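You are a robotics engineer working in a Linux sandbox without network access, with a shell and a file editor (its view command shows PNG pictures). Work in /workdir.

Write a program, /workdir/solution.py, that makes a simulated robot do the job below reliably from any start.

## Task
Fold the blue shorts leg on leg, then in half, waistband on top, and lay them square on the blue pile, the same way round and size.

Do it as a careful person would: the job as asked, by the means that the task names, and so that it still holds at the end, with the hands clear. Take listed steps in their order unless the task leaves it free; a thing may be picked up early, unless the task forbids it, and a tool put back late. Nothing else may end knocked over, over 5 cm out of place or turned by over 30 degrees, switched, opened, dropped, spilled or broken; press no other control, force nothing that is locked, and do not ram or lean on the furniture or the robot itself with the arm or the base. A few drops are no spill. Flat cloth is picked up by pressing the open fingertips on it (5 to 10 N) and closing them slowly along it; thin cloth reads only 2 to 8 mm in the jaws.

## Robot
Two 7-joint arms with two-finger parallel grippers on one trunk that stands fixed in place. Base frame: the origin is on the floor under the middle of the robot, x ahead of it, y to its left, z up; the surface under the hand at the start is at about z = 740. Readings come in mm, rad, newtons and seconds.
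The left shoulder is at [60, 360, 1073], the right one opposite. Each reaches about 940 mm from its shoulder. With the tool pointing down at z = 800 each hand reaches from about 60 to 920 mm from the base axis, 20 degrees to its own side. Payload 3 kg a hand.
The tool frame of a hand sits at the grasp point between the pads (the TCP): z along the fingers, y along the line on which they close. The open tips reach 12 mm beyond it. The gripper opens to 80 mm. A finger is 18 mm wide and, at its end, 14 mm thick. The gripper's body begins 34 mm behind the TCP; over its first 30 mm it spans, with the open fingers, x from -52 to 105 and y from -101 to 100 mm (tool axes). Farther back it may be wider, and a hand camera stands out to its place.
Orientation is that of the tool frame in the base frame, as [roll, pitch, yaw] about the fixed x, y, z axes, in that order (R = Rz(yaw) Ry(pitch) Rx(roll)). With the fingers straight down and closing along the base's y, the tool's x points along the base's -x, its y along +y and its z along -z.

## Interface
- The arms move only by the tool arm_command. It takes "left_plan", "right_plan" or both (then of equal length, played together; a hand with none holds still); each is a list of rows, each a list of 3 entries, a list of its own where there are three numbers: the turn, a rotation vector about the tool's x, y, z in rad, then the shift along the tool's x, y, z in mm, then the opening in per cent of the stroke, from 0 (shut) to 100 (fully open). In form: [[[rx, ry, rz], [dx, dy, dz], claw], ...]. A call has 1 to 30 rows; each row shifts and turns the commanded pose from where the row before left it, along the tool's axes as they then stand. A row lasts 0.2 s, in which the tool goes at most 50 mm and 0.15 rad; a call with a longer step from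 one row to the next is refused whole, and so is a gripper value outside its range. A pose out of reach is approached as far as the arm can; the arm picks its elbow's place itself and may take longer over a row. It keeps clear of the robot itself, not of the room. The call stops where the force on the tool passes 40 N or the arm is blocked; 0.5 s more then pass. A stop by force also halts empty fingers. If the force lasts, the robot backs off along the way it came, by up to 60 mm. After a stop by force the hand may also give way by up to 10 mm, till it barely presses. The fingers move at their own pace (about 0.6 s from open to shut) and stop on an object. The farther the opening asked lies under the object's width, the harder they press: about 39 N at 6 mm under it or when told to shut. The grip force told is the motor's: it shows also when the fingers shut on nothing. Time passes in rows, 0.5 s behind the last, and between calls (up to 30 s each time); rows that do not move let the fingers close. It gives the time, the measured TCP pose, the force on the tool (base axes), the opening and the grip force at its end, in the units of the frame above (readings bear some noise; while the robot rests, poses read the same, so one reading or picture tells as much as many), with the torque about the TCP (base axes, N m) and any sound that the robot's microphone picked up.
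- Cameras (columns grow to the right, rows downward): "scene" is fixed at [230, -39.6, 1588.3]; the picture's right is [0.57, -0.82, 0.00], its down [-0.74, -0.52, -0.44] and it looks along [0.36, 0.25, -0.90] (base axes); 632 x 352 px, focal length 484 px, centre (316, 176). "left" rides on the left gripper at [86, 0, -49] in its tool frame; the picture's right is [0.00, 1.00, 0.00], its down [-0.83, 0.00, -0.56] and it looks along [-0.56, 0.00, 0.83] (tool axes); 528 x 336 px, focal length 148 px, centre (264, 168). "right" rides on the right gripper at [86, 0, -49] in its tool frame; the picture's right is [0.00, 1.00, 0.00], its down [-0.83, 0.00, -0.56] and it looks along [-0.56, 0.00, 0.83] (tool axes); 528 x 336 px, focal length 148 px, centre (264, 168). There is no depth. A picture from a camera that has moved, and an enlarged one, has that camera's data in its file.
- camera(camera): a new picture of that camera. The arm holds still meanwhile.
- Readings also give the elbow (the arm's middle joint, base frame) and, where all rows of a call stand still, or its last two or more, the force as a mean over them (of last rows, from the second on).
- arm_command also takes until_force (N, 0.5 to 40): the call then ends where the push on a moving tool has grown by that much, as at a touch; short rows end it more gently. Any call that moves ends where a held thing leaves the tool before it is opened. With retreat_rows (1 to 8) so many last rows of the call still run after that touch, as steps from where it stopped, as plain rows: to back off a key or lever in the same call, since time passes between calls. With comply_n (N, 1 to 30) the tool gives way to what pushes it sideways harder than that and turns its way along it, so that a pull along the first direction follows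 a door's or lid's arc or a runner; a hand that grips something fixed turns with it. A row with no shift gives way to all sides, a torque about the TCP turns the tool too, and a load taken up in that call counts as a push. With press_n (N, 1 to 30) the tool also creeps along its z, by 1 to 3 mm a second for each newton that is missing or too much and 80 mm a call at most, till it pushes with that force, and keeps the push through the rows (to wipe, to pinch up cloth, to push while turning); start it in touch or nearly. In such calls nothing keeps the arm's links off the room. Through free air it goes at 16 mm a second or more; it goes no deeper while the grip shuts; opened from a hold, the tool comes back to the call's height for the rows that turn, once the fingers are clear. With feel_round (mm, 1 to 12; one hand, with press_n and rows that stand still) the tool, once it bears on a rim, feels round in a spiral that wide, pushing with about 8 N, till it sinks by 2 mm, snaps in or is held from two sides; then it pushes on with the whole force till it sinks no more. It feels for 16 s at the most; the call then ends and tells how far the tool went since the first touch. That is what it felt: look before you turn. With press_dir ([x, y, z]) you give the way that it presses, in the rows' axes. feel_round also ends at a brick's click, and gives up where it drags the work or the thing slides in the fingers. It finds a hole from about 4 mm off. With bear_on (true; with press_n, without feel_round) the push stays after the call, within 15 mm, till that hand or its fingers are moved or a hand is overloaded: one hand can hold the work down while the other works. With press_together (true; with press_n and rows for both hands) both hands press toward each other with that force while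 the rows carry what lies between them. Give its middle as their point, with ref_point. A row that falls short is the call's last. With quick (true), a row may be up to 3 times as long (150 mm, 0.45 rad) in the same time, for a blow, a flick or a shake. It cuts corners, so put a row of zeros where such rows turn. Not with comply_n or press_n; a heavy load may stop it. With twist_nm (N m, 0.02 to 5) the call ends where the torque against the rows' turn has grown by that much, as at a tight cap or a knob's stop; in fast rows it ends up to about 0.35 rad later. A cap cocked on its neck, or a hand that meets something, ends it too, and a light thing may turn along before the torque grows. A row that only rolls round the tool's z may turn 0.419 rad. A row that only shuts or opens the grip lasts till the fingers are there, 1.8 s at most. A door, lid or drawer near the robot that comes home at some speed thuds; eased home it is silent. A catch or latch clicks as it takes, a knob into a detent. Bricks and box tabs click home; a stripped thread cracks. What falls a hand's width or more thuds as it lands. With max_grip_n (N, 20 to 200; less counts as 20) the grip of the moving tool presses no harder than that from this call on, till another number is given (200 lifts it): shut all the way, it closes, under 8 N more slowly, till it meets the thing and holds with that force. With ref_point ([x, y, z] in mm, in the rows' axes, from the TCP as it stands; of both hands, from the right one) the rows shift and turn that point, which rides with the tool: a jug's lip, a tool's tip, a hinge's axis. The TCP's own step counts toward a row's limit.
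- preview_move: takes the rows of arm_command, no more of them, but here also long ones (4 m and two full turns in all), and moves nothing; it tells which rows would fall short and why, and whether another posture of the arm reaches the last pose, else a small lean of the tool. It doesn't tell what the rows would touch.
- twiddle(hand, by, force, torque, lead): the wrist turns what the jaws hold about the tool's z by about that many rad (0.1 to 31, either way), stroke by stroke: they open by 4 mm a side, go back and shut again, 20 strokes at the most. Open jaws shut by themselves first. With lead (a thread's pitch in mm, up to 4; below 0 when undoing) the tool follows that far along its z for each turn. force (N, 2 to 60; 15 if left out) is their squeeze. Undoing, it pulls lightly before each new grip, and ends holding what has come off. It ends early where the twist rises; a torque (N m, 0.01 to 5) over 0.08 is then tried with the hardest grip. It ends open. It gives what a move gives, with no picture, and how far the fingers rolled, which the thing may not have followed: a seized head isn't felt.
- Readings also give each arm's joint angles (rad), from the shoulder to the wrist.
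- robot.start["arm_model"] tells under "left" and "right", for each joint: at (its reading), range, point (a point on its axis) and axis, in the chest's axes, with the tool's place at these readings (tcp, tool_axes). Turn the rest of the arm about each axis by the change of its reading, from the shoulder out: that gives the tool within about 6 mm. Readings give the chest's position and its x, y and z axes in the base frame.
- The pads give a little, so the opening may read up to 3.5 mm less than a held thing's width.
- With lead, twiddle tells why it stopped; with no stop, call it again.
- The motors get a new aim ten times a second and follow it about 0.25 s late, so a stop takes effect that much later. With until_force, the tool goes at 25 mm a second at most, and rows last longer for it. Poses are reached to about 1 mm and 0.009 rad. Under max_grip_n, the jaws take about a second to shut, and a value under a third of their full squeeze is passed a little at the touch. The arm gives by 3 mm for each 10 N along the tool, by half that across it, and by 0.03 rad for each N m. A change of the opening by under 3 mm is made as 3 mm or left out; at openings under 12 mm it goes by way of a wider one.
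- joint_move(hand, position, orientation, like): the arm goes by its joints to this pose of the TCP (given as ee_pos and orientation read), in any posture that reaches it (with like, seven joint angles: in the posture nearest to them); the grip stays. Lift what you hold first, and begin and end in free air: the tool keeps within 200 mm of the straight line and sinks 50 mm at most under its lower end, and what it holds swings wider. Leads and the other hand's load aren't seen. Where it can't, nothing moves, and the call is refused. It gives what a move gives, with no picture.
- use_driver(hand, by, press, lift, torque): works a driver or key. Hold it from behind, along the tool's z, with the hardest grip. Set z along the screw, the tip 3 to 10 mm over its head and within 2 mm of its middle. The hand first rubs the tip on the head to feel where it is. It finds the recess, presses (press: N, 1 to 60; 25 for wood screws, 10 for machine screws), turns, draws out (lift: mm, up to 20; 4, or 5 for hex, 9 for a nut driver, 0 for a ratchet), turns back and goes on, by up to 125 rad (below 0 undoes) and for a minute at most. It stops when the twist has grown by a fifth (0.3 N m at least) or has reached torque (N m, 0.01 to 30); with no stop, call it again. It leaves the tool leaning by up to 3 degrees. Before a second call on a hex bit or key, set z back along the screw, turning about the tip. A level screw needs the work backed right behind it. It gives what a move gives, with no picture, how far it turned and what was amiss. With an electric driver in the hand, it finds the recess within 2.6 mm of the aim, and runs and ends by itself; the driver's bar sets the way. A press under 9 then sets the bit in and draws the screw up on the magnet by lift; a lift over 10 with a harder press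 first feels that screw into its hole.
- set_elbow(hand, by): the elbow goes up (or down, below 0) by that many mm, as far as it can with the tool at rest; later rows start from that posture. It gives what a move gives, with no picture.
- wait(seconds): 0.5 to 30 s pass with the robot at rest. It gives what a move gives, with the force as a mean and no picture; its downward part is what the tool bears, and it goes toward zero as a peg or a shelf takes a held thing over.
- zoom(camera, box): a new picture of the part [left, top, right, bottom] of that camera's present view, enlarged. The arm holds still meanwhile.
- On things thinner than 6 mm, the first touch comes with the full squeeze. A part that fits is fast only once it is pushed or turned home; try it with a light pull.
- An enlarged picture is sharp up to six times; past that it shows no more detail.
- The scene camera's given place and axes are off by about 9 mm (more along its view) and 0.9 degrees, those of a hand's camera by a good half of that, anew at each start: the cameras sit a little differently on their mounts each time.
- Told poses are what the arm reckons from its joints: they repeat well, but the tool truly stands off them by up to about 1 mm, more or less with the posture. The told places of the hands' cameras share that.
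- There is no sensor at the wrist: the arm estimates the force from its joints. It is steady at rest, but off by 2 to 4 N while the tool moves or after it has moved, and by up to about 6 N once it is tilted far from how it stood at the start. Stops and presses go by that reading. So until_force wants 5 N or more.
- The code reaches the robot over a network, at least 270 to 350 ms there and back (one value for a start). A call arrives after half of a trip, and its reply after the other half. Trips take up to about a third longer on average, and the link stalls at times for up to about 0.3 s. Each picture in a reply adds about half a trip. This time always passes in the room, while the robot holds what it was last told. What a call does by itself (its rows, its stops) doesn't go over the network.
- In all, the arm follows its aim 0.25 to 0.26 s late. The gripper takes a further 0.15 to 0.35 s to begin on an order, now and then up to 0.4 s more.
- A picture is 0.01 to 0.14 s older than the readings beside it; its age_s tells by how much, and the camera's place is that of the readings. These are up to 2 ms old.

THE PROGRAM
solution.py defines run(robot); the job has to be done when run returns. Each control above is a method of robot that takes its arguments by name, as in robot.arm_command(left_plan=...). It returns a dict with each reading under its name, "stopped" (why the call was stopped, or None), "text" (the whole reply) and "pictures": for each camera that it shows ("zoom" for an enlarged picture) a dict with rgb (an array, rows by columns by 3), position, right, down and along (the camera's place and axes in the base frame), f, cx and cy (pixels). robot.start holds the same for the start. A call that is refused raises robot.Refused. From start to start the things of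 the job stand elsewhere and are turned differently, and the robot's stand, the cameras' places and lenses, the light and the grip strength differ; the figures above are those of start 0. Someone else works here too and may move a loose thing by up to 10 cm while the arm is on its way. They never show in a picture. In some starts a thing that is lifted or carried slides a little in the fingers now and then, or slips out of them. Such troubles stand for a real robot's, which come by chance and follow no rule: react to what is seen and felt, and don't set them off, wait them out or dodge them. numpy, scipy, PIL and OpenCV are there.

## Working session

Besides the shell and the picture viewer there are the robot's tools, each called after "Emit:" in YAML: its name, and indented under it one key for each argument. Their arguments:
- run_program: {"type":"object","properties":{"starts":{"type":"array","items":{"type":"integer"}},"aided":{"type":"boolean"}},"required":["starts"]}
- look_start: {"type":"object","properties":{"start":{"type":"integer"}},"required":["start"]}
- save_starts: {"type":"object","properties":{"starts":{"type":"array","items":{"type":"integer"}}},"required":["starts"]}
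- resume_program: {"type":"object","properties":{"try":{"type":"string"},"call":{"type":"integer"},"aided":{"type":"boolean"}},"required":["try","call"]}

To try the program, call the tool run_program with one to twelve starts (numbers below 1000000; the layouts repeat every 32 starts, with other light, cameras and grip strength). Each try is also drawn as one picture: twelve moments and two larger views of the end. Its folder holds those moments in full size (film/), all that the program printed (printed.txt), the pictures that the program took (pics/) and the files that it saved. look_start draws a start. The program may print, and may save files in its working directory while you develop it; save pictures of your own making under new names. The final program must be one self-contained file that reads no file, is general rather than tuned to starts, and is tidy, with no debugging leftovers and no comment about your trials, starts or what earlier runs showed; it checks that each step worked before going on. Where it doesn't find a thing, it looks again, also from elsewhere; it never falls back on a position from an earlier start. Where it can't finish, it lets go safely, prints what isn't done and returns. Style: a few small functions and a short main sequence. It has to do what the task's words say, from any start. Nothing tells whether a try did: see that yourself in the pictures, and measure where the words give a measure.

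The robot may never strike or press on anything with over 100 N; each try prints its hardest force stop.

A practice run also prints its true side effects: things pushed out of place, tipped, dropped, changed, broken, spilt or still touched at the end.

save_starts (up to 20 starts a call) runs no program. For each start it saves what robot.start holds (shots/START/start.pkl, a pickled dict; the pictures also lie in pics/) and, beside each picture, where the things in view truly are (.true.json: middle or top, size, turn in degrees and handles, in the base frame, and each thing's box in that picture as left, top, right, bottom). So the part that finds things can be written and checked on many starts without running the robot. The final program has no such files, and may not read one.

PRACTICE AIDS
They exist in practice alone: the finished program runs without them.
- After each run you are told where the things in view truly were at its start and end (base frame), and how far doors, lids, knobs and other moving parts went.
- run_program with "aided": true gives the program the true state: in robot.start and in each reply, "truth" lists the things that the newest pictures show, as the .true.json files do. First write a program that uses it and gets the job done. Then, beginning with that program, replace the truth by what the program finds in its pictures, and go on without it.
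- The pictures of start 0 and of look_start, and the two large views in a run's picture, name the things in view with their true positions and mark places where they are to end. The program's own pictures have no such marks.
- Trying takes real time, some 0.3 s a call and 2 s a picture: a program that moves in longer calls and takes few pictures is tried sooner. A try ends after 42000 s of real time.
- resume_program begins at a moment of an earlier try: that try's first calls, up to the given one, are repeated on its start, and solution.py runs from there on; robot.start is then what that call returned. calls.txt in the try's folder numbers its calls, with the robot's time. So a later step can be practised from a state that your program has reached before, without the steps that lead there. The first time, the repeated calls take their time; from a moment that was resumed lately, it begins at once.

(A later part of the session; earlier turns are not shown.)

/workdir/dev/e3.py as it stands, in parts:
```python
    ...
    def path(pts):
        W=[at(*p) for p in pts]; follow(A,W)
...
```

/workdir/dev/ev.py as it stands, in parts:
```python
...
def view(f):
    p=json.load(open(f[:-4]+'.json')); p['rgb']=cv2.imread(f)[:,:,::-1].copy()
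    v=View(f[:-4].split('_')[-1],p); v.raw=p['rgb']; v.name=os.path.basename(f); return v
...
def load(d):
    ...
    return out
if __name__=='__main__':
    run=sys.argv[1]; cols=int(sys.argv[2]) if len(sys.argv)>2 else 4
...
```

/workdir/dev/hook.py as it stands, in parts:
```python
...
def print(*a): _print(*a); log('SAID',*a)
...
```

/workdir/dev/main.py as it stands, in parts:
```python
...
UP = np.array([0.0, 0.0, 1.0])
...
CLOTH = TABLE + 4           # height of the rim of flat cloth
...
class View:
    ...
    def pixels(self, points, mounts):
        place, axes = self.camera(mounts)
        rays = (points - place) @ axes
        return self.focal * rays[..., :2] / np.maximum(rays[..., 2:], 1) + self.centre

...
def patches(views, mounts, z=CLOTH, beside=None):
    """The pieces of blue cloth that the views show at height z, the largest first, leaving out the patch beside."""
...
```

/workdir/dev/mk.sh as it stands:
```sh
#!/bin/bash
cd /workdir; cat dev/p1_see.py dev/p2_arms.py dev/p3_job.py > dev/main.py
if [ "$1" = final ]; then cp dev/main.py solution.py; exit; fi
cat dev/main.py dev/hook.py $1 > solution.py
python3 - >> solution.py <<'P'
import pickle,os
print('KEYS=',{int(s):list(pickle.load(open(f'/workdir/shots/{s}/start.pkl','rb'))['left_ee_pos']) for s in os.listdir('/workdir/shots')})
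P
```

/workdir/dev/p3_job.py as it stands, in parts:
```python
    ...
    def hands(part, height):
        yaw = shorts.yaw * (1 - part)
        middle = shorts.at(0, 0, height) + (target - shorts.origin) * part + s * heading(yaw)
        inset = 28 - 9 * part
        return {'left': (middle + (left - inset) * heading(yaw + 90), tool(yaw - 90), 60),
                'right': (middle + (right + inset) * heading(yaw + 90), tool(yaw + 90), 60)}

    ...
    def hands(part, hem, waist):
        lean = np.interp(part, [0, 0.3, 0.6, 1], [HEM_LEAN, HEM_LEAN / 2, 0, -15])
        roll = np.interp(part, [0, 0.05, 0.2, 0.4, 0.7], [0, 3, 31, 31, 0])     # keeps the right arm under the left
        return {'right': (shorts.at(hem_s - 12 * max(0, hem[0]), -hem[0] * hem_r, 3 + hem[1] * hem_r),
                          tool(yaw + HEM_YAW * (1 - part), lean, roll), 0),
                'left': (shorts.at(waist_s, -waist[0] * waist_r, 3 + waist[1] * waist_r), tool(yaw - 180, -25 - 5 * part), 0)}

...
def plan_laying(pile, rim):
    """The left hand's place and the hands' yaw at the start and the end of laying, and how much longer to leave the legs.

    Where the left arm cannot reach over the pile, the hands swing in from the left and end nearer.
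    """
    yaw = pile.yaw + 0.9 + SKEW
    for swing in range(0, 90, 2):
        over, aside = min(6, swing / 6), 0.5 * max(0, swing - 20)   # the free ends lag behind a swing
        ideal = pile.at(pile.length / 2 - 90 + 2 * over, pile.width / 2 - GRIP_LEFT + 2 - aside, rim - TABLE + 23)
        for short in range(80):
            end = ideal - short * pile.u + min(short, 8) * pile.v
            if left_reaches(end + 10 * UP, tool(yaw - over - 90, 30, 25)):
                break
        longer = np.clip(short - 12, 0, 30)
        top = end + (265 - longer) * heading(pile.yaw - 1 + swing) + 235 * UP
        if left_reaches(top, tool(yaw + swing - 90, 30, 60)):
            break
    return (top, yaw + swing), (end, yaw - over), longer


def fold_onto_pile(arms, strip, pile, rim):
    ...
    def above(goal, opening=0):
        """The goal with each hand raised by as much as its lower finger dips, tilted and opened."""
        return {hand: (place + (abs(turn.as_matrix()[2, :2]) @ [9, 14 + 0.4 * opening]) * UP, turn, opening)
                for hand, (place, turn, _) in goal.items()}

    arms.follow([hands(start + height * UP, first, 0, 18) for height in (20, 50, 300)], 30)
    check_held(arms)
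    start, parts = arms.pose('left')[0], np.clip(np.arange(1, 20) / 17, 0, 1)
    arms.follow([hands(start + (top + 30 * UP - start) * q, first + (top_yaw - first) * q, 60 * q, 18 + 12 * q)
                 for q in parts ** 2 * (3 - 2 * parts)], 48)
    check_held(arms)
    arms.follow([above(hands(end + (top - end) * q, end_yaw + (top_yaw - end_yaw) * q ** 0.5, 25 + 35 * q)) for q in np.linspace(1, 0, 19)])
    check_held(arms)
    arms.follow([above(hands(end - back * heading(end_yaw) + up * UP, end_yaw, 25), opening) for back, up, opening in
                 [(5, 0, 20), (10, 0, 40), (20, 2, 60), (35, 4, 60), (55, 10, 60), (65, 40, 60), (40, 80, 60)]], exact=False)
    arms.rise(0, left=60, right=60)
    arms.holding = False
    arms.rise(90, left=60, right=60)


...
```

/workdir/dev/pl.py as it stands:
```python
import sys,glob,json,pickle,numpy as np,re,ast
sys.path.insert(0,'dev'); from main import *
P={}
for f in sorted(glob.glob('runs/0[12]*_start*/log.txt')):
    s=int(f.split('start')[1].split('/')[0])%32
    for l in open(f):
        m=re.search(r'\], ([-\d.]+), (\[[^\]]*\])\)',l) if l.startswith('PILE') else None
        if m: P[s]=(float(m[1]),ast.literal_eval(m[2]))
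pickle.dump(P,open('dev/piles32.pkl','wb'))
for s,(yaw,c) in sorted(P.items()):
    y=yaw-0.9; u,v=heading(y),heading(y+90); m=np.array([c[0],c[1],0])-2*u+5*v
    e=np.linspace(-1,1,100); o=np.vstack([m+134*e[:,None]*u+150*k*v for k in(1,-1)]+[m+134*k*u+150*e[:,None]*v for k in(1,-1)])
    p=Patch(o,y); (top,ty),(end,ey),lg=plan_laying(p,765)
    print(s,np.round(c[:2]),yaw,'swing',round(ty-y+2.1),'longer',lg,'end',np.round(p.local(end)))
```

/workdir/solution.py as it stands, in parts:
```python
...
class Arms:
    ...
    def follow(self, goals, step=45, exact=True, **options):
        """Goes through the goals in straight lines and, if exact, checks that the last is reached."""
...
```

Emit:
run_program:
  starts: [256,257,258,259,266,270,271,272,277,281,282,287]

```text
start 256: the program ran to its end; ended at 144 s after 67 calls; force stops 0; side effects: none; picture: runs/032_start256/film.png
truly, at the start (base frame, mm): blue shorts middle [578.0, 70.0, 743.0], its own corners (two of the hem, then the upper outer ends) [[340.0, 387.0, 746.0], [340.0, -247.0, 746.0], [820.0, -128.0, 747.0], [819.0, 265.0, 751.0]], the middle of its top edge [820.0, 70.0, 742.0], 100% lying open; folded blue shorts middle [525.0, -464.0, 764.0], turned -83.0 degrees; folded blue shorts middle [518.0, -462.0, 748.0], turned -86.0 degrees
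truly, at the end (base frame, mm): blue shorts middle [510.0, -443.0, 781.0], its own corners (two of the hem, then the upper outer ends) [[594.0, -609.0, 772.0], [610.0, -608.0, 785.0], [662.0, -479.0, 775.0], [656.0, -491.0, 794.0]], the middle of its top edge [644.0, -301.0, 793.0], 31% lying open; folded blue shorts middle [525.0, -464.0, 764.0], turned -83.0 degrees; folded blue shorts middle [518.0, -462.0, 748.0], turned -86.0 degrees
The shorts are folded and lie on the pile.

start 257: the program ran to its end; ended at 152 s after 67 calls; force stops 0; side effects: none; picture: runs/032_start257/film.png
truly, at the start (base frame, mm): blue shorts middle [581.0, 129.0, 743.0], its own corners (two of the hem, then the upper outer ends) [[345.0, 448.0, 746.0], [341.0, -186.0, 746.0], [821.0, -71.0, 747.0], [823.0, 322.0, 751.0]], the middle of its top edge [823.0, 127.0, 742.0], 100% lying open; folded blue shorts middle [627.0, -415.0, 764.0], turned -90.0 degrees; folded blue shorts middle [619.0, -416.0, 748.0], turned -93.0 degrees
truly, at the end (base frame, mm): blue shorts middle [615.0, -391.0, 782.0], its own corners (two of the hem, then the upper outer ends) [[681.0, -573.0, 767.0], [694.0, -567.0, 776.0], [758.0, -425.0, 774.0], [750.0, -458.0, 789.0]], the middle of its top edge [754.0, -265.0, 793.0], 31% lying open; folded blue shorts middle [627.0, -415.0, 764.0], turned -90.0 degrees; folded blue shorts middle [619.0, -416.0, 748.0], turned -93.0 degrees
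The shorts are folded and lie on the pile.

start 258: the program ran to its end; ended at 144 s after 67 calls; force stops 0; side effects: none; picture: runs/032_start258/film.png
truly, at the start (base frame, mm): blue shorts middle [533.0, 110.0, 743.0], its own corners (two of the hem, then the upper outer ends) [[309.0, 437.0, 746.0], [282.0, -196.0, 746.0], [766.0, -98.0, 747.0], [782.0, 294.0, 751.0]], the middle of its top edge [775.0, 100.0, 742.0], 100% lying open
truly, at the end (base frame, mm): blue shorts middle [488.0, -445.0, 782.0], its own corners (two of the hem, then the upper outer ends) [[485.0, -591.0, 773.0], [533.0, -630.0, 768.0], [626.0, -504.0, 774.0], [619.0, -526.0, 787.0]], the middle of its top edge [647.0, -334.0, 794.0], 31% lying open; folded blue shorts middle [496.0, -472.0, 764.0], turned -97.0 degrees; folded blue shorts middle [490.0, -464.0, 748.0], turned -100.0 degrees
The shorts are folded and lie on the pile.

start 259: the program ran to its end; ended at 185 s after 83 calls; force stops 0; side effects: none; picture: runs/032_start259/film.png
truly, at the start (base frame, mm): blue shorts middle [578.0, 70.0, 743.0], its own corners (two of the hem, then the upper outer ends) [[340.0, 387.0, 746.0], [340.0, -247.0, 746.0], [820.0, -128.0, 747.0], [819.0, 265.0, 751.0]], the middle of its top edge [820.0, 70.0, 742.0], 100% lying open; folded blue shorts middle [664.0, -464.0, 764.0], turned -114.0 degrees; folded blue shorts middle [672.0, -449.0, 748.0], turned -116.0 degrees
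truly, at the end (base frame, mm): blue shorts middle [658.0, -431.0, 783.0], its own corners (two of the hem, then the upper outer ends) [[656.0, -606.0, 773.0], [670.0, -611.0, 776.0], [763.0, -523.0, 774.0], [774.0, -543.0, 791.0]], the middle of its top edge [847.0, -376.0, 787.0], 30% lying open; folded blue shorts middle [664.0, -464.0, 764.0], turned -114.0 degrees; folded blue shorts middle [672.0, -449.0, 748.0], turned -116.0 degrees
The shorts are folded and lie on the pile.

start 266: the program ran to its end; ended at 140 s after 67 calls; force stops 0; side effects: none; picture: runs/032_start266/film.png
truly, at the start (base frame, mm): blue shorts middle [563.0, 101.0, 743.0], its own corners (two of the hem, then the upper outer ends) [[322.0, 416.0, 746.0], [329.0, -218.0, 746.0], [807.0, -94.0, 747.0], [802.0, 298.0, 751.0]], the middle of its top edge [805.0, 104.0, 742.0], 100% lying open; folded blue shorts middle [506.0, -449.0, 764.0], turned -101.0 degrees; folded blue shorts middle [503.0, -439.0, 748.0], turned -103.0 degrees
truly, at the end (base frame, mm): blue shorts middle [502.0, -425.0, 782.0], its own corners (two of the hem, then the upper outer ends) [[531.0, -606.0, 773.0], [540.0, -623.0, 764.0], [628.0, -509.0, 775.0], [634.0, -497.0, 798.0]], the middle of its top edge [669.0, -318.0, 783.0], 31% lying open; folded blue shorts middle [506.0, -449.0, 764.0], turned -101.0 degrees; folded blue shorts middle [503.0, -439.0, 748.0], turned -103.0 degrees
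The shorts are folded and lie on the pile.

start 270: the program ran to its end; ended at 196 s after 79 calls; force stops 0; side effects: none; picture: runs/032_start270/film.png
truly, at the start (base frame, mm): blue shorts middle [568.0, 120.0, 743.0], its own corners (two of the hem, then the upper outer ends) [[301.0, 413.0, 746.0], [361.0, -218.0, 746.0], [827.0, -55.0, 747.0], [790.0, 336.0, 751.0]], the middle of its top edge [809.0, 143.0, 742.0], 100% lying open; folded blue shorts middle [635.0, -478.0, 764.0], turned -110.0 degrees; folded blue shorts middle [639.0, -465.0, 748.0], turned -112.0 degrees
truly, at the end (base frame, mm): blue shorts middle [623.0, -450.0, 782.0], its own corners (two of the hem, then the upper outer ends) [[631.0, -634.0, 773.0], [648.0, -628.0, 780.0], [737.0, -538.0, 773.0], [740.0, -556.0, 795.0]], the middle of its top edge [810.0, -389.0, 784.0], 31% lying open; folded blue shorts middle [635.0, -478.0, 764.0], turned -110.0 degrees; folded blue shorts middle [639.0, -465.0, 748.0], turned -112.0 degrees
The shorts are folded and lie on the pile.

start 271: the program ran to its end; ended at 146 s after 67 calls; force stops 0; side effects: none; picture: runs/032_start271/film.png
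truly, at the start (base frame, mm): blue shorts middle [578.0, 170.0, 743.0], its own corners (two of the hem, then the upper outer ends) [[340.0, 487.0, 746.0], [340.0, -147.0, 746.0], [820.0, -28.0, 747.0], [819.0, 365.0, 751.0]], the middle of its top edge [820.0, 170.0, 742.0], 100% lying open; folded blue shorts middle [591.0, -346.0, 764.0], turned -106.0 degrees; folded blue shorts middle [593.0, -334.0, 748.0], turned -109.0 degrees
truly, at the end (base frame, mm): blue shorts middle [588.0, -319.0, 782.0], its own corners (two of the hem, then the upper outer ends) [[590.0, -455.0, 773.0], [617.0, -509.0, 778.0], [710.0, -402.0, 774.0], [699.0, -424.0, 788.0]], the middle of its top edge [761.0, -242.0, 793.0], 31% lying open; folded blue shorts middle [591.0, -346.0, 764.0], turned -106.0 degrees; folded blue shorts middle [593.0, -334.0, 748.0], turned -109.0 degrees
The shorts are folded and lie on the pile.

start 272: the program ran to its end; ended at 156 s after 67 calls; force stops 0; side effects: none; picture: runs/032_start272/film.png
truly, at the start (base frame, mm): blue shorts middle [559.0, 220.0, 743.0], its own corners (two of the hem, then the upper outer ends) [[344.0, 553.0, 746.0], [300.0, -79.0, 747.0], [786.0, 6.0, 747.0], [813.0, 397.0, 751.0]], the middle of its top edge [800.0, 203.0, 742.0], 100% lying open; folded blue shorts middle [522.0, -339.0, 764.0], turned -88.0 degrees; folded blue shorts middle [514.0, -340.0, 748.0], turned -90.0 degrees
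truly, at the end (base frame, mm): blue shorts middle [511.0, -323.0, 782.0], its own corners (two of the hem, then the upper outer ends) [[560.0, -471.0, 773.0], [595.0, -499.0, 775.0], [654.0, -365.0, 774.0], [646.0, -384.0, 787.0]], the middle of its top edge [649.0, -191.0, 793.0], 31% lying open; folded blue shorts middle [522.0, -339.0, 764.0], turned -88.0 degrees; folded blue shorts middle [514.0, -340.0, 748.0], turned -90.0 degrees
The shorts are folded and lie on the pile.

start 277: the program ran to its end; ended at 151 s after 68 calls; force stops 0; side effects: none; picture: runs/032_start277/film.png
truly, at the start (base frame, mm): blue shorts middle [570.0, 161.0, 743.0], its own corners (two of the hem, then the upper outer ends) [[350.0, 491.0, 746.0], [316.0, -143.0, 746.0], [800.0, -50.0, 747.0], [821.0, 343.0, 751.0]], the middle of its top edge [812.0, 148.0, 742.0], 100% lying open; folded blue shorts middle [546.0, -412.0, 764.0], turned -105.0 degrees; folded blue shorts middle [546.0, -401.0, 748.0], turned -107.0 degrees
truly, at the end (base frame, mm): blue shorts middle [541.0, -384.0, 782.0], its own corners (two of the hem, then the upper outer ends) [[560.0, -535.0, 773.0], [569.0, -579.0, 778.0], [663.0, -459.0, 774.0], [655.0, -486.0, 784.0]], the middle of its top edge [710.0, -301.0, 792.0], 31% lying open; folded blue shorts middle [546.0, -412.0, 764.0], turned -105.0 degrees; folded blue shorts middle [546.0, -401.0, 748.0], turned -107.0 degrees
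The shorts are folded and lie on the pile.

start 281: the program ran to its end; ended at 145 s after 68 calls; force stops 0; side effects: none; picture: runs/032_start281/film.png
truly, at the start (base frame, mm): blue shorts middle [620.0, 112.0, 743.0], its own corners (two of the hem, then the upper outer ends) [[381.0, 428.0, 747.0], [383.0, -206.0, 747.0], [862.0, -85.0, 747.0], [860.0, 308.0, 751.0]], the middle of its top edge [862.0, 113.0, 742.0], 100% lying open; folded blue shorts middle [603.0, -481.0, 764.0], turned -84.0 degrees; folded blue shorts middle [596.0, -479.0, 748.0], turned -86.0 degrees
truly, at the end (base frame, mm): blue shorts middle [589.0, -458.0, 782.0], its own corners (two of the hem, then the upper outer ends) [[688.0, -618.0, 770.0], [677.0, -635.0, 783.0], [738.0, -465.0, 774.0], [731.0, -511.0, 789.0]], the middle of its top edge [715.0, -320.0, 792.0], 30% lying open; folded blue shorts middle [603.0, -481.0, 764.0], turned -84.0 degrees; folded blue shorts middle [596.0, -479.0, 748.0], turned -86.0 degrees
The shorts are folded and lie on the pile.

start 282: the program ran to its end; ended at 149 s after 67 calls; force stops 0; side effects: none; picture: runs/032_start282/film.png
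truly, at the start (base frame, mm): blue shorts middle [551.0, 101.0, 743.0], its own corners (two of the hem, then the upper outer ends) [[316.0, 421.0, 747.0], [310.0, -213.0, 746.0], [790.0, -99.0, 747.0], [794.0, 293.0, 751.0]], the middle of its top edge [793.0, 99.0, 742.0], 100% lying open; folded blue shorts middle [646.0, -454.0, 764.0], turned -93.0 degrees; folded blue shorts middle [637.0, -450.0, 748.0], turned -96.0 degrees
truly, at the end (base frame, mm): blue shorts middle [636.0, -435.0, 782.0], its own corners (two of the hem, then the upper outer ends) [[685.0, -606.0, 773.0], [691.0, -617.0, 784.0], [792.0, -481.0, 774.0], [769.0, -516.0, 788.0]], the middle of its top edge [791.0, -325.0, 793.0], 30% lying open; folded blue shorts middle [646.0, -454.0, 764.0], turned -93.0 degrees; folded blue shorts middle [637.0, -450.0, 748.0], turned -96.0 degrees
The shorts are folded and lie on the pile.

start 287: the program ran to its end; ended at 151 s after 67 calls; force stops 0; side effects: none; picture: runs/032_start287/film.png
truly, at the start (base frame, mm): blue shorts middle [556.0, 213.0, 743.0], its own corners (two of the hem, then the upper outer ends) [[297.0, 513.0, 746.0], [341.0, -120.0, 746.0], [811.0, 32.0, 747.0], [783.0, 424.0, 751.0]], the middle of its top edge [797.0, 230.0, 742.0], 100% lying open
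truly, at the end (base frame, mm): blue shorts middle [602.0, -375.0, 781.0], its own corners (two of the hem, then the upper outer ends) [[672.0, -555.0, 771.0], [686.0, -552.0, 783.0], [745.0, -416.0, 774.0], [739.0, -438.0, 785.0]], the middle of its top edge [744.0, -246.0, 794.0], 31% lying open; folded blue shorts middle [612.0, -397.0, 764.0], turned -89.0 degrees; folded blue shorts middle [604.0, -400.0, 748.0], turned -92.0 degrees
The shorts are folded and lie on the pile.
```

```bash
cd /workdir; R=$(ls runs | tail -1 | cut -c1-3); echo $R; python3 dev/ev.py $R 4 - all | sort -n
```

```text
032
256 086_right.png rim 764 L 268 W 301 edge 267 slant -2 outline s -8..277 t -162..157
257 087_right.png rim 762 L 269 W 303 edge 261 slant 1 outline s -15..270 t -164..160
258 086_right.png rim 762 L 271 W 304 edge 266 slant 0 outline s -15..275 t -162..162
259 096_right.png rim 766 L 267 W 304 edge 171 slant 4 outline s -41..265 t -151..173
259 107_right.png rim 766 L 267 W 304 edge 268 slant 0 outline s -6..274 t -151..158
266 086_right.png rim 765 L 269 W 304 edge 269 slant 1 outline s -5..280 t -170..156
270 091_right.png rim 767 L 266 W 302 edge 215 slant 2 outline s -34..266 t -156..158
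270 102_right.png rim 767 L 266 W 302 edge 267 slant -1 outline s -8..274 t -156..151
271 087_right.png rim 765 L 267 W 302 edge 265 slant -1 outline s -11..275 t -158..156
272 085_right.png rim 766 L 266 W 294 edge 262 slant -2 outline s -9..271 t -164..149
277 088_right.png rim 764 L 268 W 304 edge 264 slant 0 outline s -13..272 t -163..158
281 087_right.png rim 767 L 266 W 299 edge 261 slant 1 outline s -5..268 t -171..155
282 087_right.png rim 762 L 270 W 304 edge 270 slant -3 outline s -9..284 t -171..153
287 087_right.png rim 763 L 268 W 302 edge 266 slant 0 outline s -8..274 t -165..155
```

View /workdir/dev/a.png

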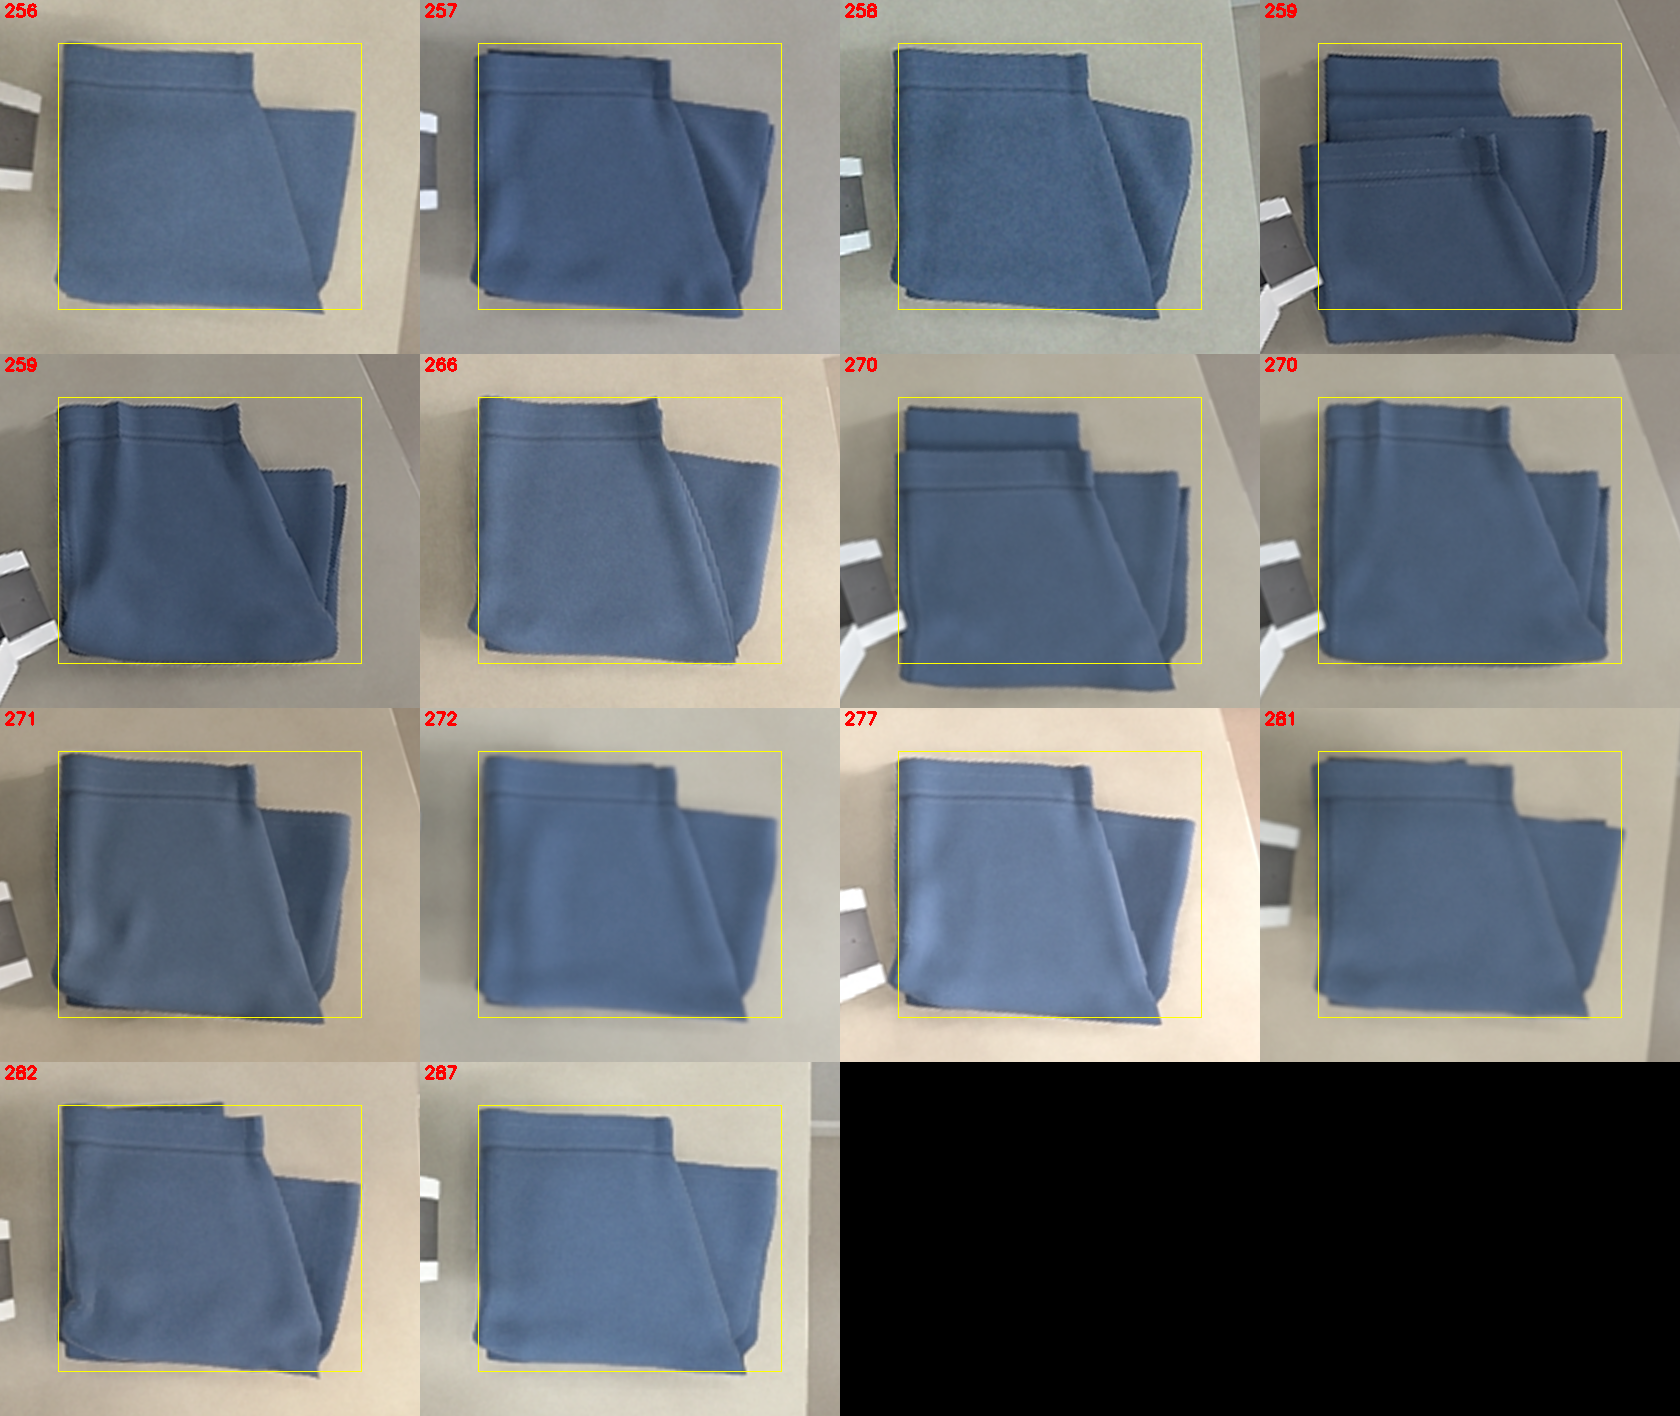

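```bash
cd /workdir; cmp solution.py runs/032_start256/solution.py && echo same; cat > dev/t32.py <<'E'
import numpy as np
D={256:((525,-464,-83),(594,-609),(610,-608),(662,-479),(656,-491),(644,-301)),257:((627,-415,-90),(681,-573),(694,-567),(758,-425),(750,-458),(754,-265)),258:((496,-472,-97),(485,-591),(533,-630),(626,-504),(619,-526),(647,-334)),259:((664,-464,-114),(656,-606),(670,-611),(763,-523),(774,-543),(847,-376)),266:((506,-449,-101),(531,-606),(540,-623),(628,-509),(634,-497),(669,-318)),270:((635,-478,-110),(631,-634),(648,-628),(737,-538),(740,-556),(810,-389)),271:((591,-346,-106),(590,-455),(617,-509),(710,-402),(699,-424),(761,-242)),272:((522,-339,-88),(560,-471),(595,-499),(654,-365),(646,-384),(649,-191)),277:((546,-412,-105),(560,-535),(569,-579),(663,-459),(655,-486),(710,-301)),281:((603,-481,-84),(688,-618),(677,-635),(738,-465),(731,-511),(715,-320)),282:((646,-454,-93),(685,-606),(691,-617),(792,-481),(769,-516),(791,-325)),287:((612,-397,-89),(672,-555),(686,-552),(745,-416),(739,-438),(744,-246))}
for k,v in D.items():
    x,y,a=v[0]; a=np.radians(a+90); u=np.array([np.cos(a),np.sin(a)]); w=np.array([-u[1],u[0]])
    print(k,k%32,' '.join('(%4.0f,%4.0f)'%((np.array(p)-[x,y])@u,(np.array(p)-[x,y])@w) for p in v[1:]),'hem gap %.0f'%np.hypot(*np.subtract(v[1],v[2])))
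E
python3 dev/t32.py; for s in 259 270; do echo $s; awk '{printf "%s:%s%s ",$1,$2,($4=="arm_command"?"":substr($4,1,1))}' runs/032_start$s/calls.txt | cut -d' ' -f15-; echo; done; python3 - <<'E'
import cv2,numpy as np
ims=[cv2.resize(cv2.imread(f'/workdir/runs/032_start{s}/film.png')[640:930,780:1130],None,fx=1.5,fy=1.5,interpolation=cv2.INTER_CUBIC) for s in (259,270,282,258,271,266)]
cv2.imwrite('/workdir/dev/b.png',np.vstack([np.hstack(ims[:3]),np.hstack(ims[3:])]))
E
```

```text
same
256 0 (  51,-152) (  67,-153) ( 134, -32) ( 127, -43) ( 138, 147) hem gap 16
257 1 (  54,-158) (  67,-152) ( 131, -10) ( 123, -43) ( 127, 150) hem gap 14
258 2 (   4,-119) (  56,-152) ( 133, -16) ( 129, -39) ( 133, 155) hem gap 62
259 3 (  50,-133) (  65,-132) ( 114, -14) ( 133, -27) ( 131, 155) hem gap 15
266 10 (  54,-149) (  67,-164) ( 131, -36) ( 135, -23) ( 135, 160) hem gap 19
270 14 (  50,-148) (  64,-137) ( 116, -21) ( 125, -37) ( 134, 143) hem gap 18
271 15 (  29,-105) (  70,-150) ( 130, -21) ( 125, -45) ( 135, 147) hem gap 60
272 16 (  33,-133) (  67,-162) ( 131, -31) ( 122, -49) ( 132, 143) hem gap 45
277 21 (  45,-115) (  65,-155) ( 125, -15) ( 124, -43) ( 130, 150) hem gap 45
281 25 (  70,-145) (  57,-161) ( 136,   2) ( 124, -43) ( 128, 148) hem gap 20
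282 26 (  47,-150) (  53,-160) ( 147, -19) ( 126, -55) ( 138, 136) hem gap 13
287 31 (  57,-159) (  71,-156) ( 133, -21) ( 126, -43) ( 135, 149) hem gap 14
259
15:18.9c 16:21.5 17:22.9 18:26.3 19:27.5 20:29.9 21:30.1c 22:30.6c 23:33.9 24:36.9 25:38.3 26:42.7 27:49.5 28:53.1 29:55.4 30:58.5 31:60.8 32:61.1c 33:63.8 34:65.8 35:67.8 36:71.6 37:72.6 38:73.6 39:76.6j 40:79.6 41:82.6 42:83.8 43:85.4 44:88.4 45:89.6 46:91.4 47:94.0 48:95.2 49:97.2 50:99.5 51:99.8c 52:102.1 53:102.4c 54:105.0 55:105.3c 56:105.8c 57:108.4 58:109.8 59:117.5 60:120.2 61:122.7 62:123.7 63:124.7 64:131.9 65:135.1 66:139.9 67:144.9 68:147.3 69:148.3 70:149.9 71:153.5 72:155.8 73:156.1c 74:160.3 75:161.5 76:165.8 77:168.6 78:172.0 79:177.0 80:178.2 81:182.2 82:182.5c 83:184.4 

270
15:21.2c 16:24.6 17:26.1 18:29.5 19:30.8 20:33.4 21:33.7c 22:34.3c 23:37.6 24:40.7 25:42.3 26:46.8 27:54.2 28:58.0 29:61.0 30:65.0 31:67.3 32:67.7c 33:70.4 34:72.5 35:74.7 36:77.8 37:79.2 38:81.8 39:85.6 40:87.0 41:88.7 42:91.7 43:93.0 44:94.9 45:97.7 46:98.9 47:100.9 48:103.5 49:103.9c 50:106.2 51:106.5c 52:109.4 53:109.7c 54:110.3c 55:112.8 56:114.3 57:120.0 58:123.0 59:124.1 60:125.2 61:139.0 62:142.4 63:147.5 64:152.7 65:155.1 66:156.2 67:157.7 68:161.0 69:163.4 70:163.8c 71:167.8 72:169.1 73:179.9 74:182.6 75:187.9 76:189.2 77:193.2 78:193.6c 79:195.6 
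```

View /workdir/dev/b.png

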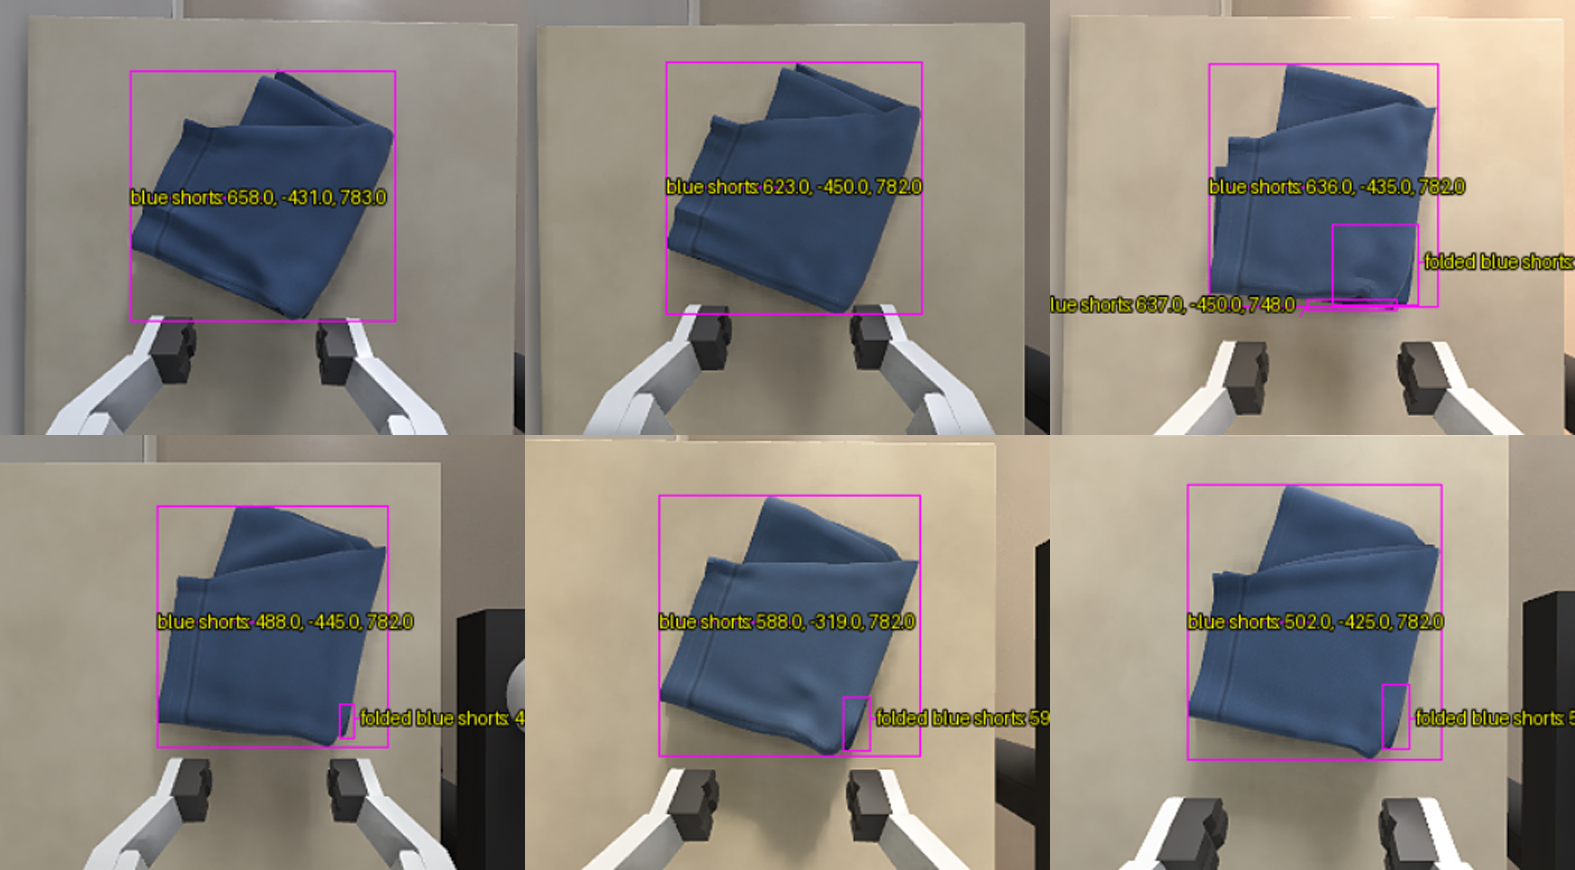

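```bash
cd /workdir; cat > dev/hem.py <<'E'
"""hem.py TRY... : hem end of the strip before lifting (clean runs)"""
import sys; sys.path.insert(0,'dev')
from ev import *
def one(t):
    d='runs/'+t; m,P,rim,k,fs=load(d); V=[view(f) for f in fs[k+2:k+4]]
    S=min(patches(V,m,CLOTH+8,P),key=lambda p:np.linalg.norm(p.middle-[520,-60,0]))
    r=V[1]; s,tt=np.meshgrid(np.arange(260,-30,-1.0),np.arange(180,-200,-1.0),indexing='ij')
    q=r.pixels(S.origin+s[...,None]*S.u+tt[...,None]*S.v+752*UP,m).astype(np.float32)
    im=cv2.remap(r.raw,q,None,cv2.INTER_CUBIC)[:,:,::-1].astype(float); g=np.median(im[100:200,100:250]); im=np.clip(im*125/g,0,255).astype(np.uint8)
    cv2.putText(im,t[9:]+' w%.0f'%S.width,(4,16),0,0.55,(0,0,255),2); return im
if __name__=='__main__':
    ims=Pool(4).map(one,sys.argv[1:]); cols=4
    while len(ims)%cols: ims.append(np.zeros_like(ims[0]))
    cv2.imwrite('dev/a.png',np.vstack([np.hstack(ims[i:i+cols]) for i in range(0,len(ims),cols)]))
E
python3 dev/hem.py 032_start258 032_start271 032_start272 032_start277 030_start215 029_start180 024_start127 029_start169 032_start256 032_start257 032_start287 032_start282 030_start216 030_start199 029_start173 024_start111
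```

```text
(no output)
```

View /workdir/dev/a.png

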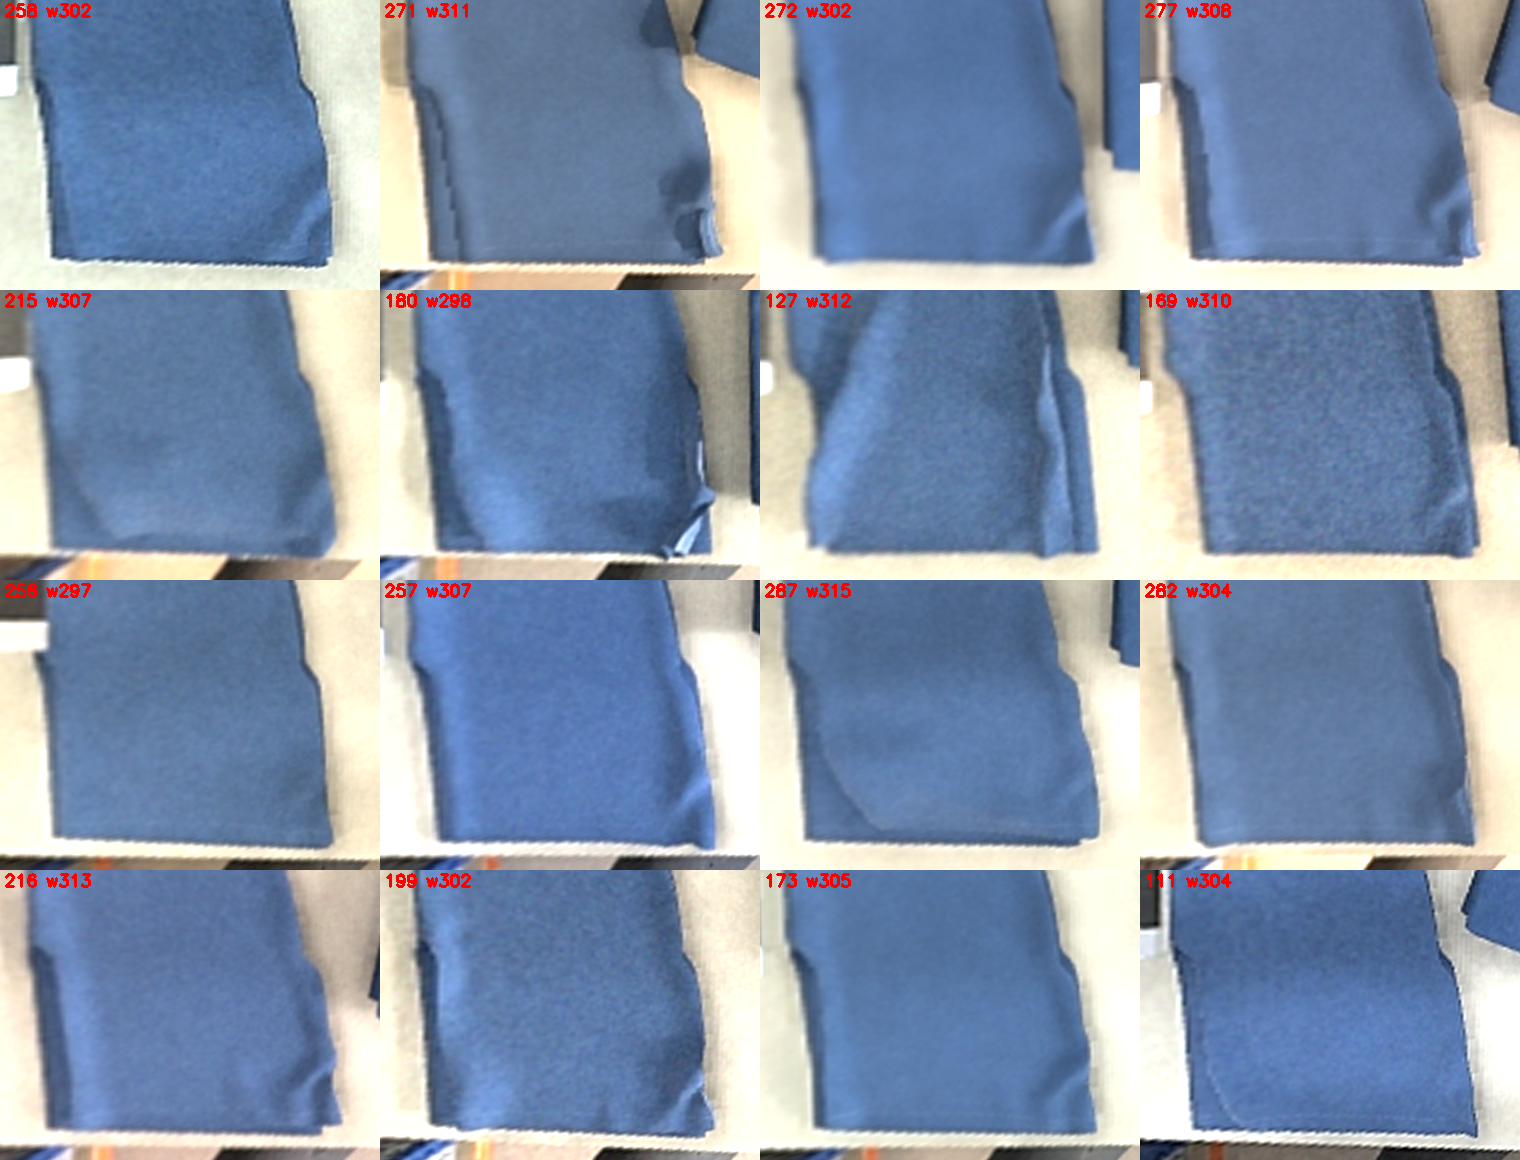

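```bash
cd /workdir; cp dev/p3_job.py dev/old/p3_job_032.py; cp solution.py dev/old/solution_032.py; python3 - <<'E'
s=open('dev/p3_job.py').read()
old="""    arms.follow([above(hands(end + (top - end) * q, end_yaw + (top_yaw - end_yaw) * q ** 0.5, 25 + 35 * q)) for q in np.linspace(1, 0, 19)])
"""
new="""    swing = top_yaw - end_yaw
    sag = np.interp(swing, [25, 45], [200, 0]) * UP     # trailing the hems a little keeps their corners from tucking under
    arms.follow([above(hands(end + (top - end - sag * (1 - q)) * q, end_yaw + swing * q ** 0.5, 25 + 35 * q))
                 for q in np.linspace(1, 0, 19)])
"""
assert old in s; s=s.replace(old,new)
old="0.5 * max(0, swing - 20)   # the free"; assert old in s
s=s.replace(old,"np.interp(swing, [20, 45, 65], [0, 10, 29])     # the free")
open('dev/p3_job.py','w').write(s)
E
dev/mk.sh dev/v0.py; for s in 2 21 3; do IK=1 timeout 180 python3 dev/fake2.py $s 2>&1 | tail -3 | cut -c1-200; done; dev/mk.sh final; python3 dev/pl.py | awk '$0 ~ /swing [3-9][0-9]/'
```

```text
Not done: the shorts do not lie square on the pile (out by 31 mm and 0 degrees)
calls 63 clock 175.7
Not done: the shorts do not lie square on the pile (out by 31 mm and 0 degrees)
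calls 63 clock 176.6
Not done: the shorts do not lie square on the pile (out by 32 mm and -1 degrees)
calls 63 clock 178.0
3 [ 664. -465.] -24.0 swing 64 longer 22 end [ 22. 100.]
14 [ 636. -478.] -20.0 swing 60 longer 3 end [ 41. 104.]
17 [ 638. -506.] 4.0 swing 36 longer 0 end [ 48. 122.]
19 [ 695. -447.] 4.0 swing 40 longer 0 end [ 56. 112.]
22 [ 616. -512.] 4.0 swing 36 longer 0 end [ 53. 117.]
26 [ 646. -454.] -3.0 swing 38 longer 0 end [ 56. 113.]
28 [ 661. -451.] -3.0 swing 42 longer 0 end [ 56. 111.]
```

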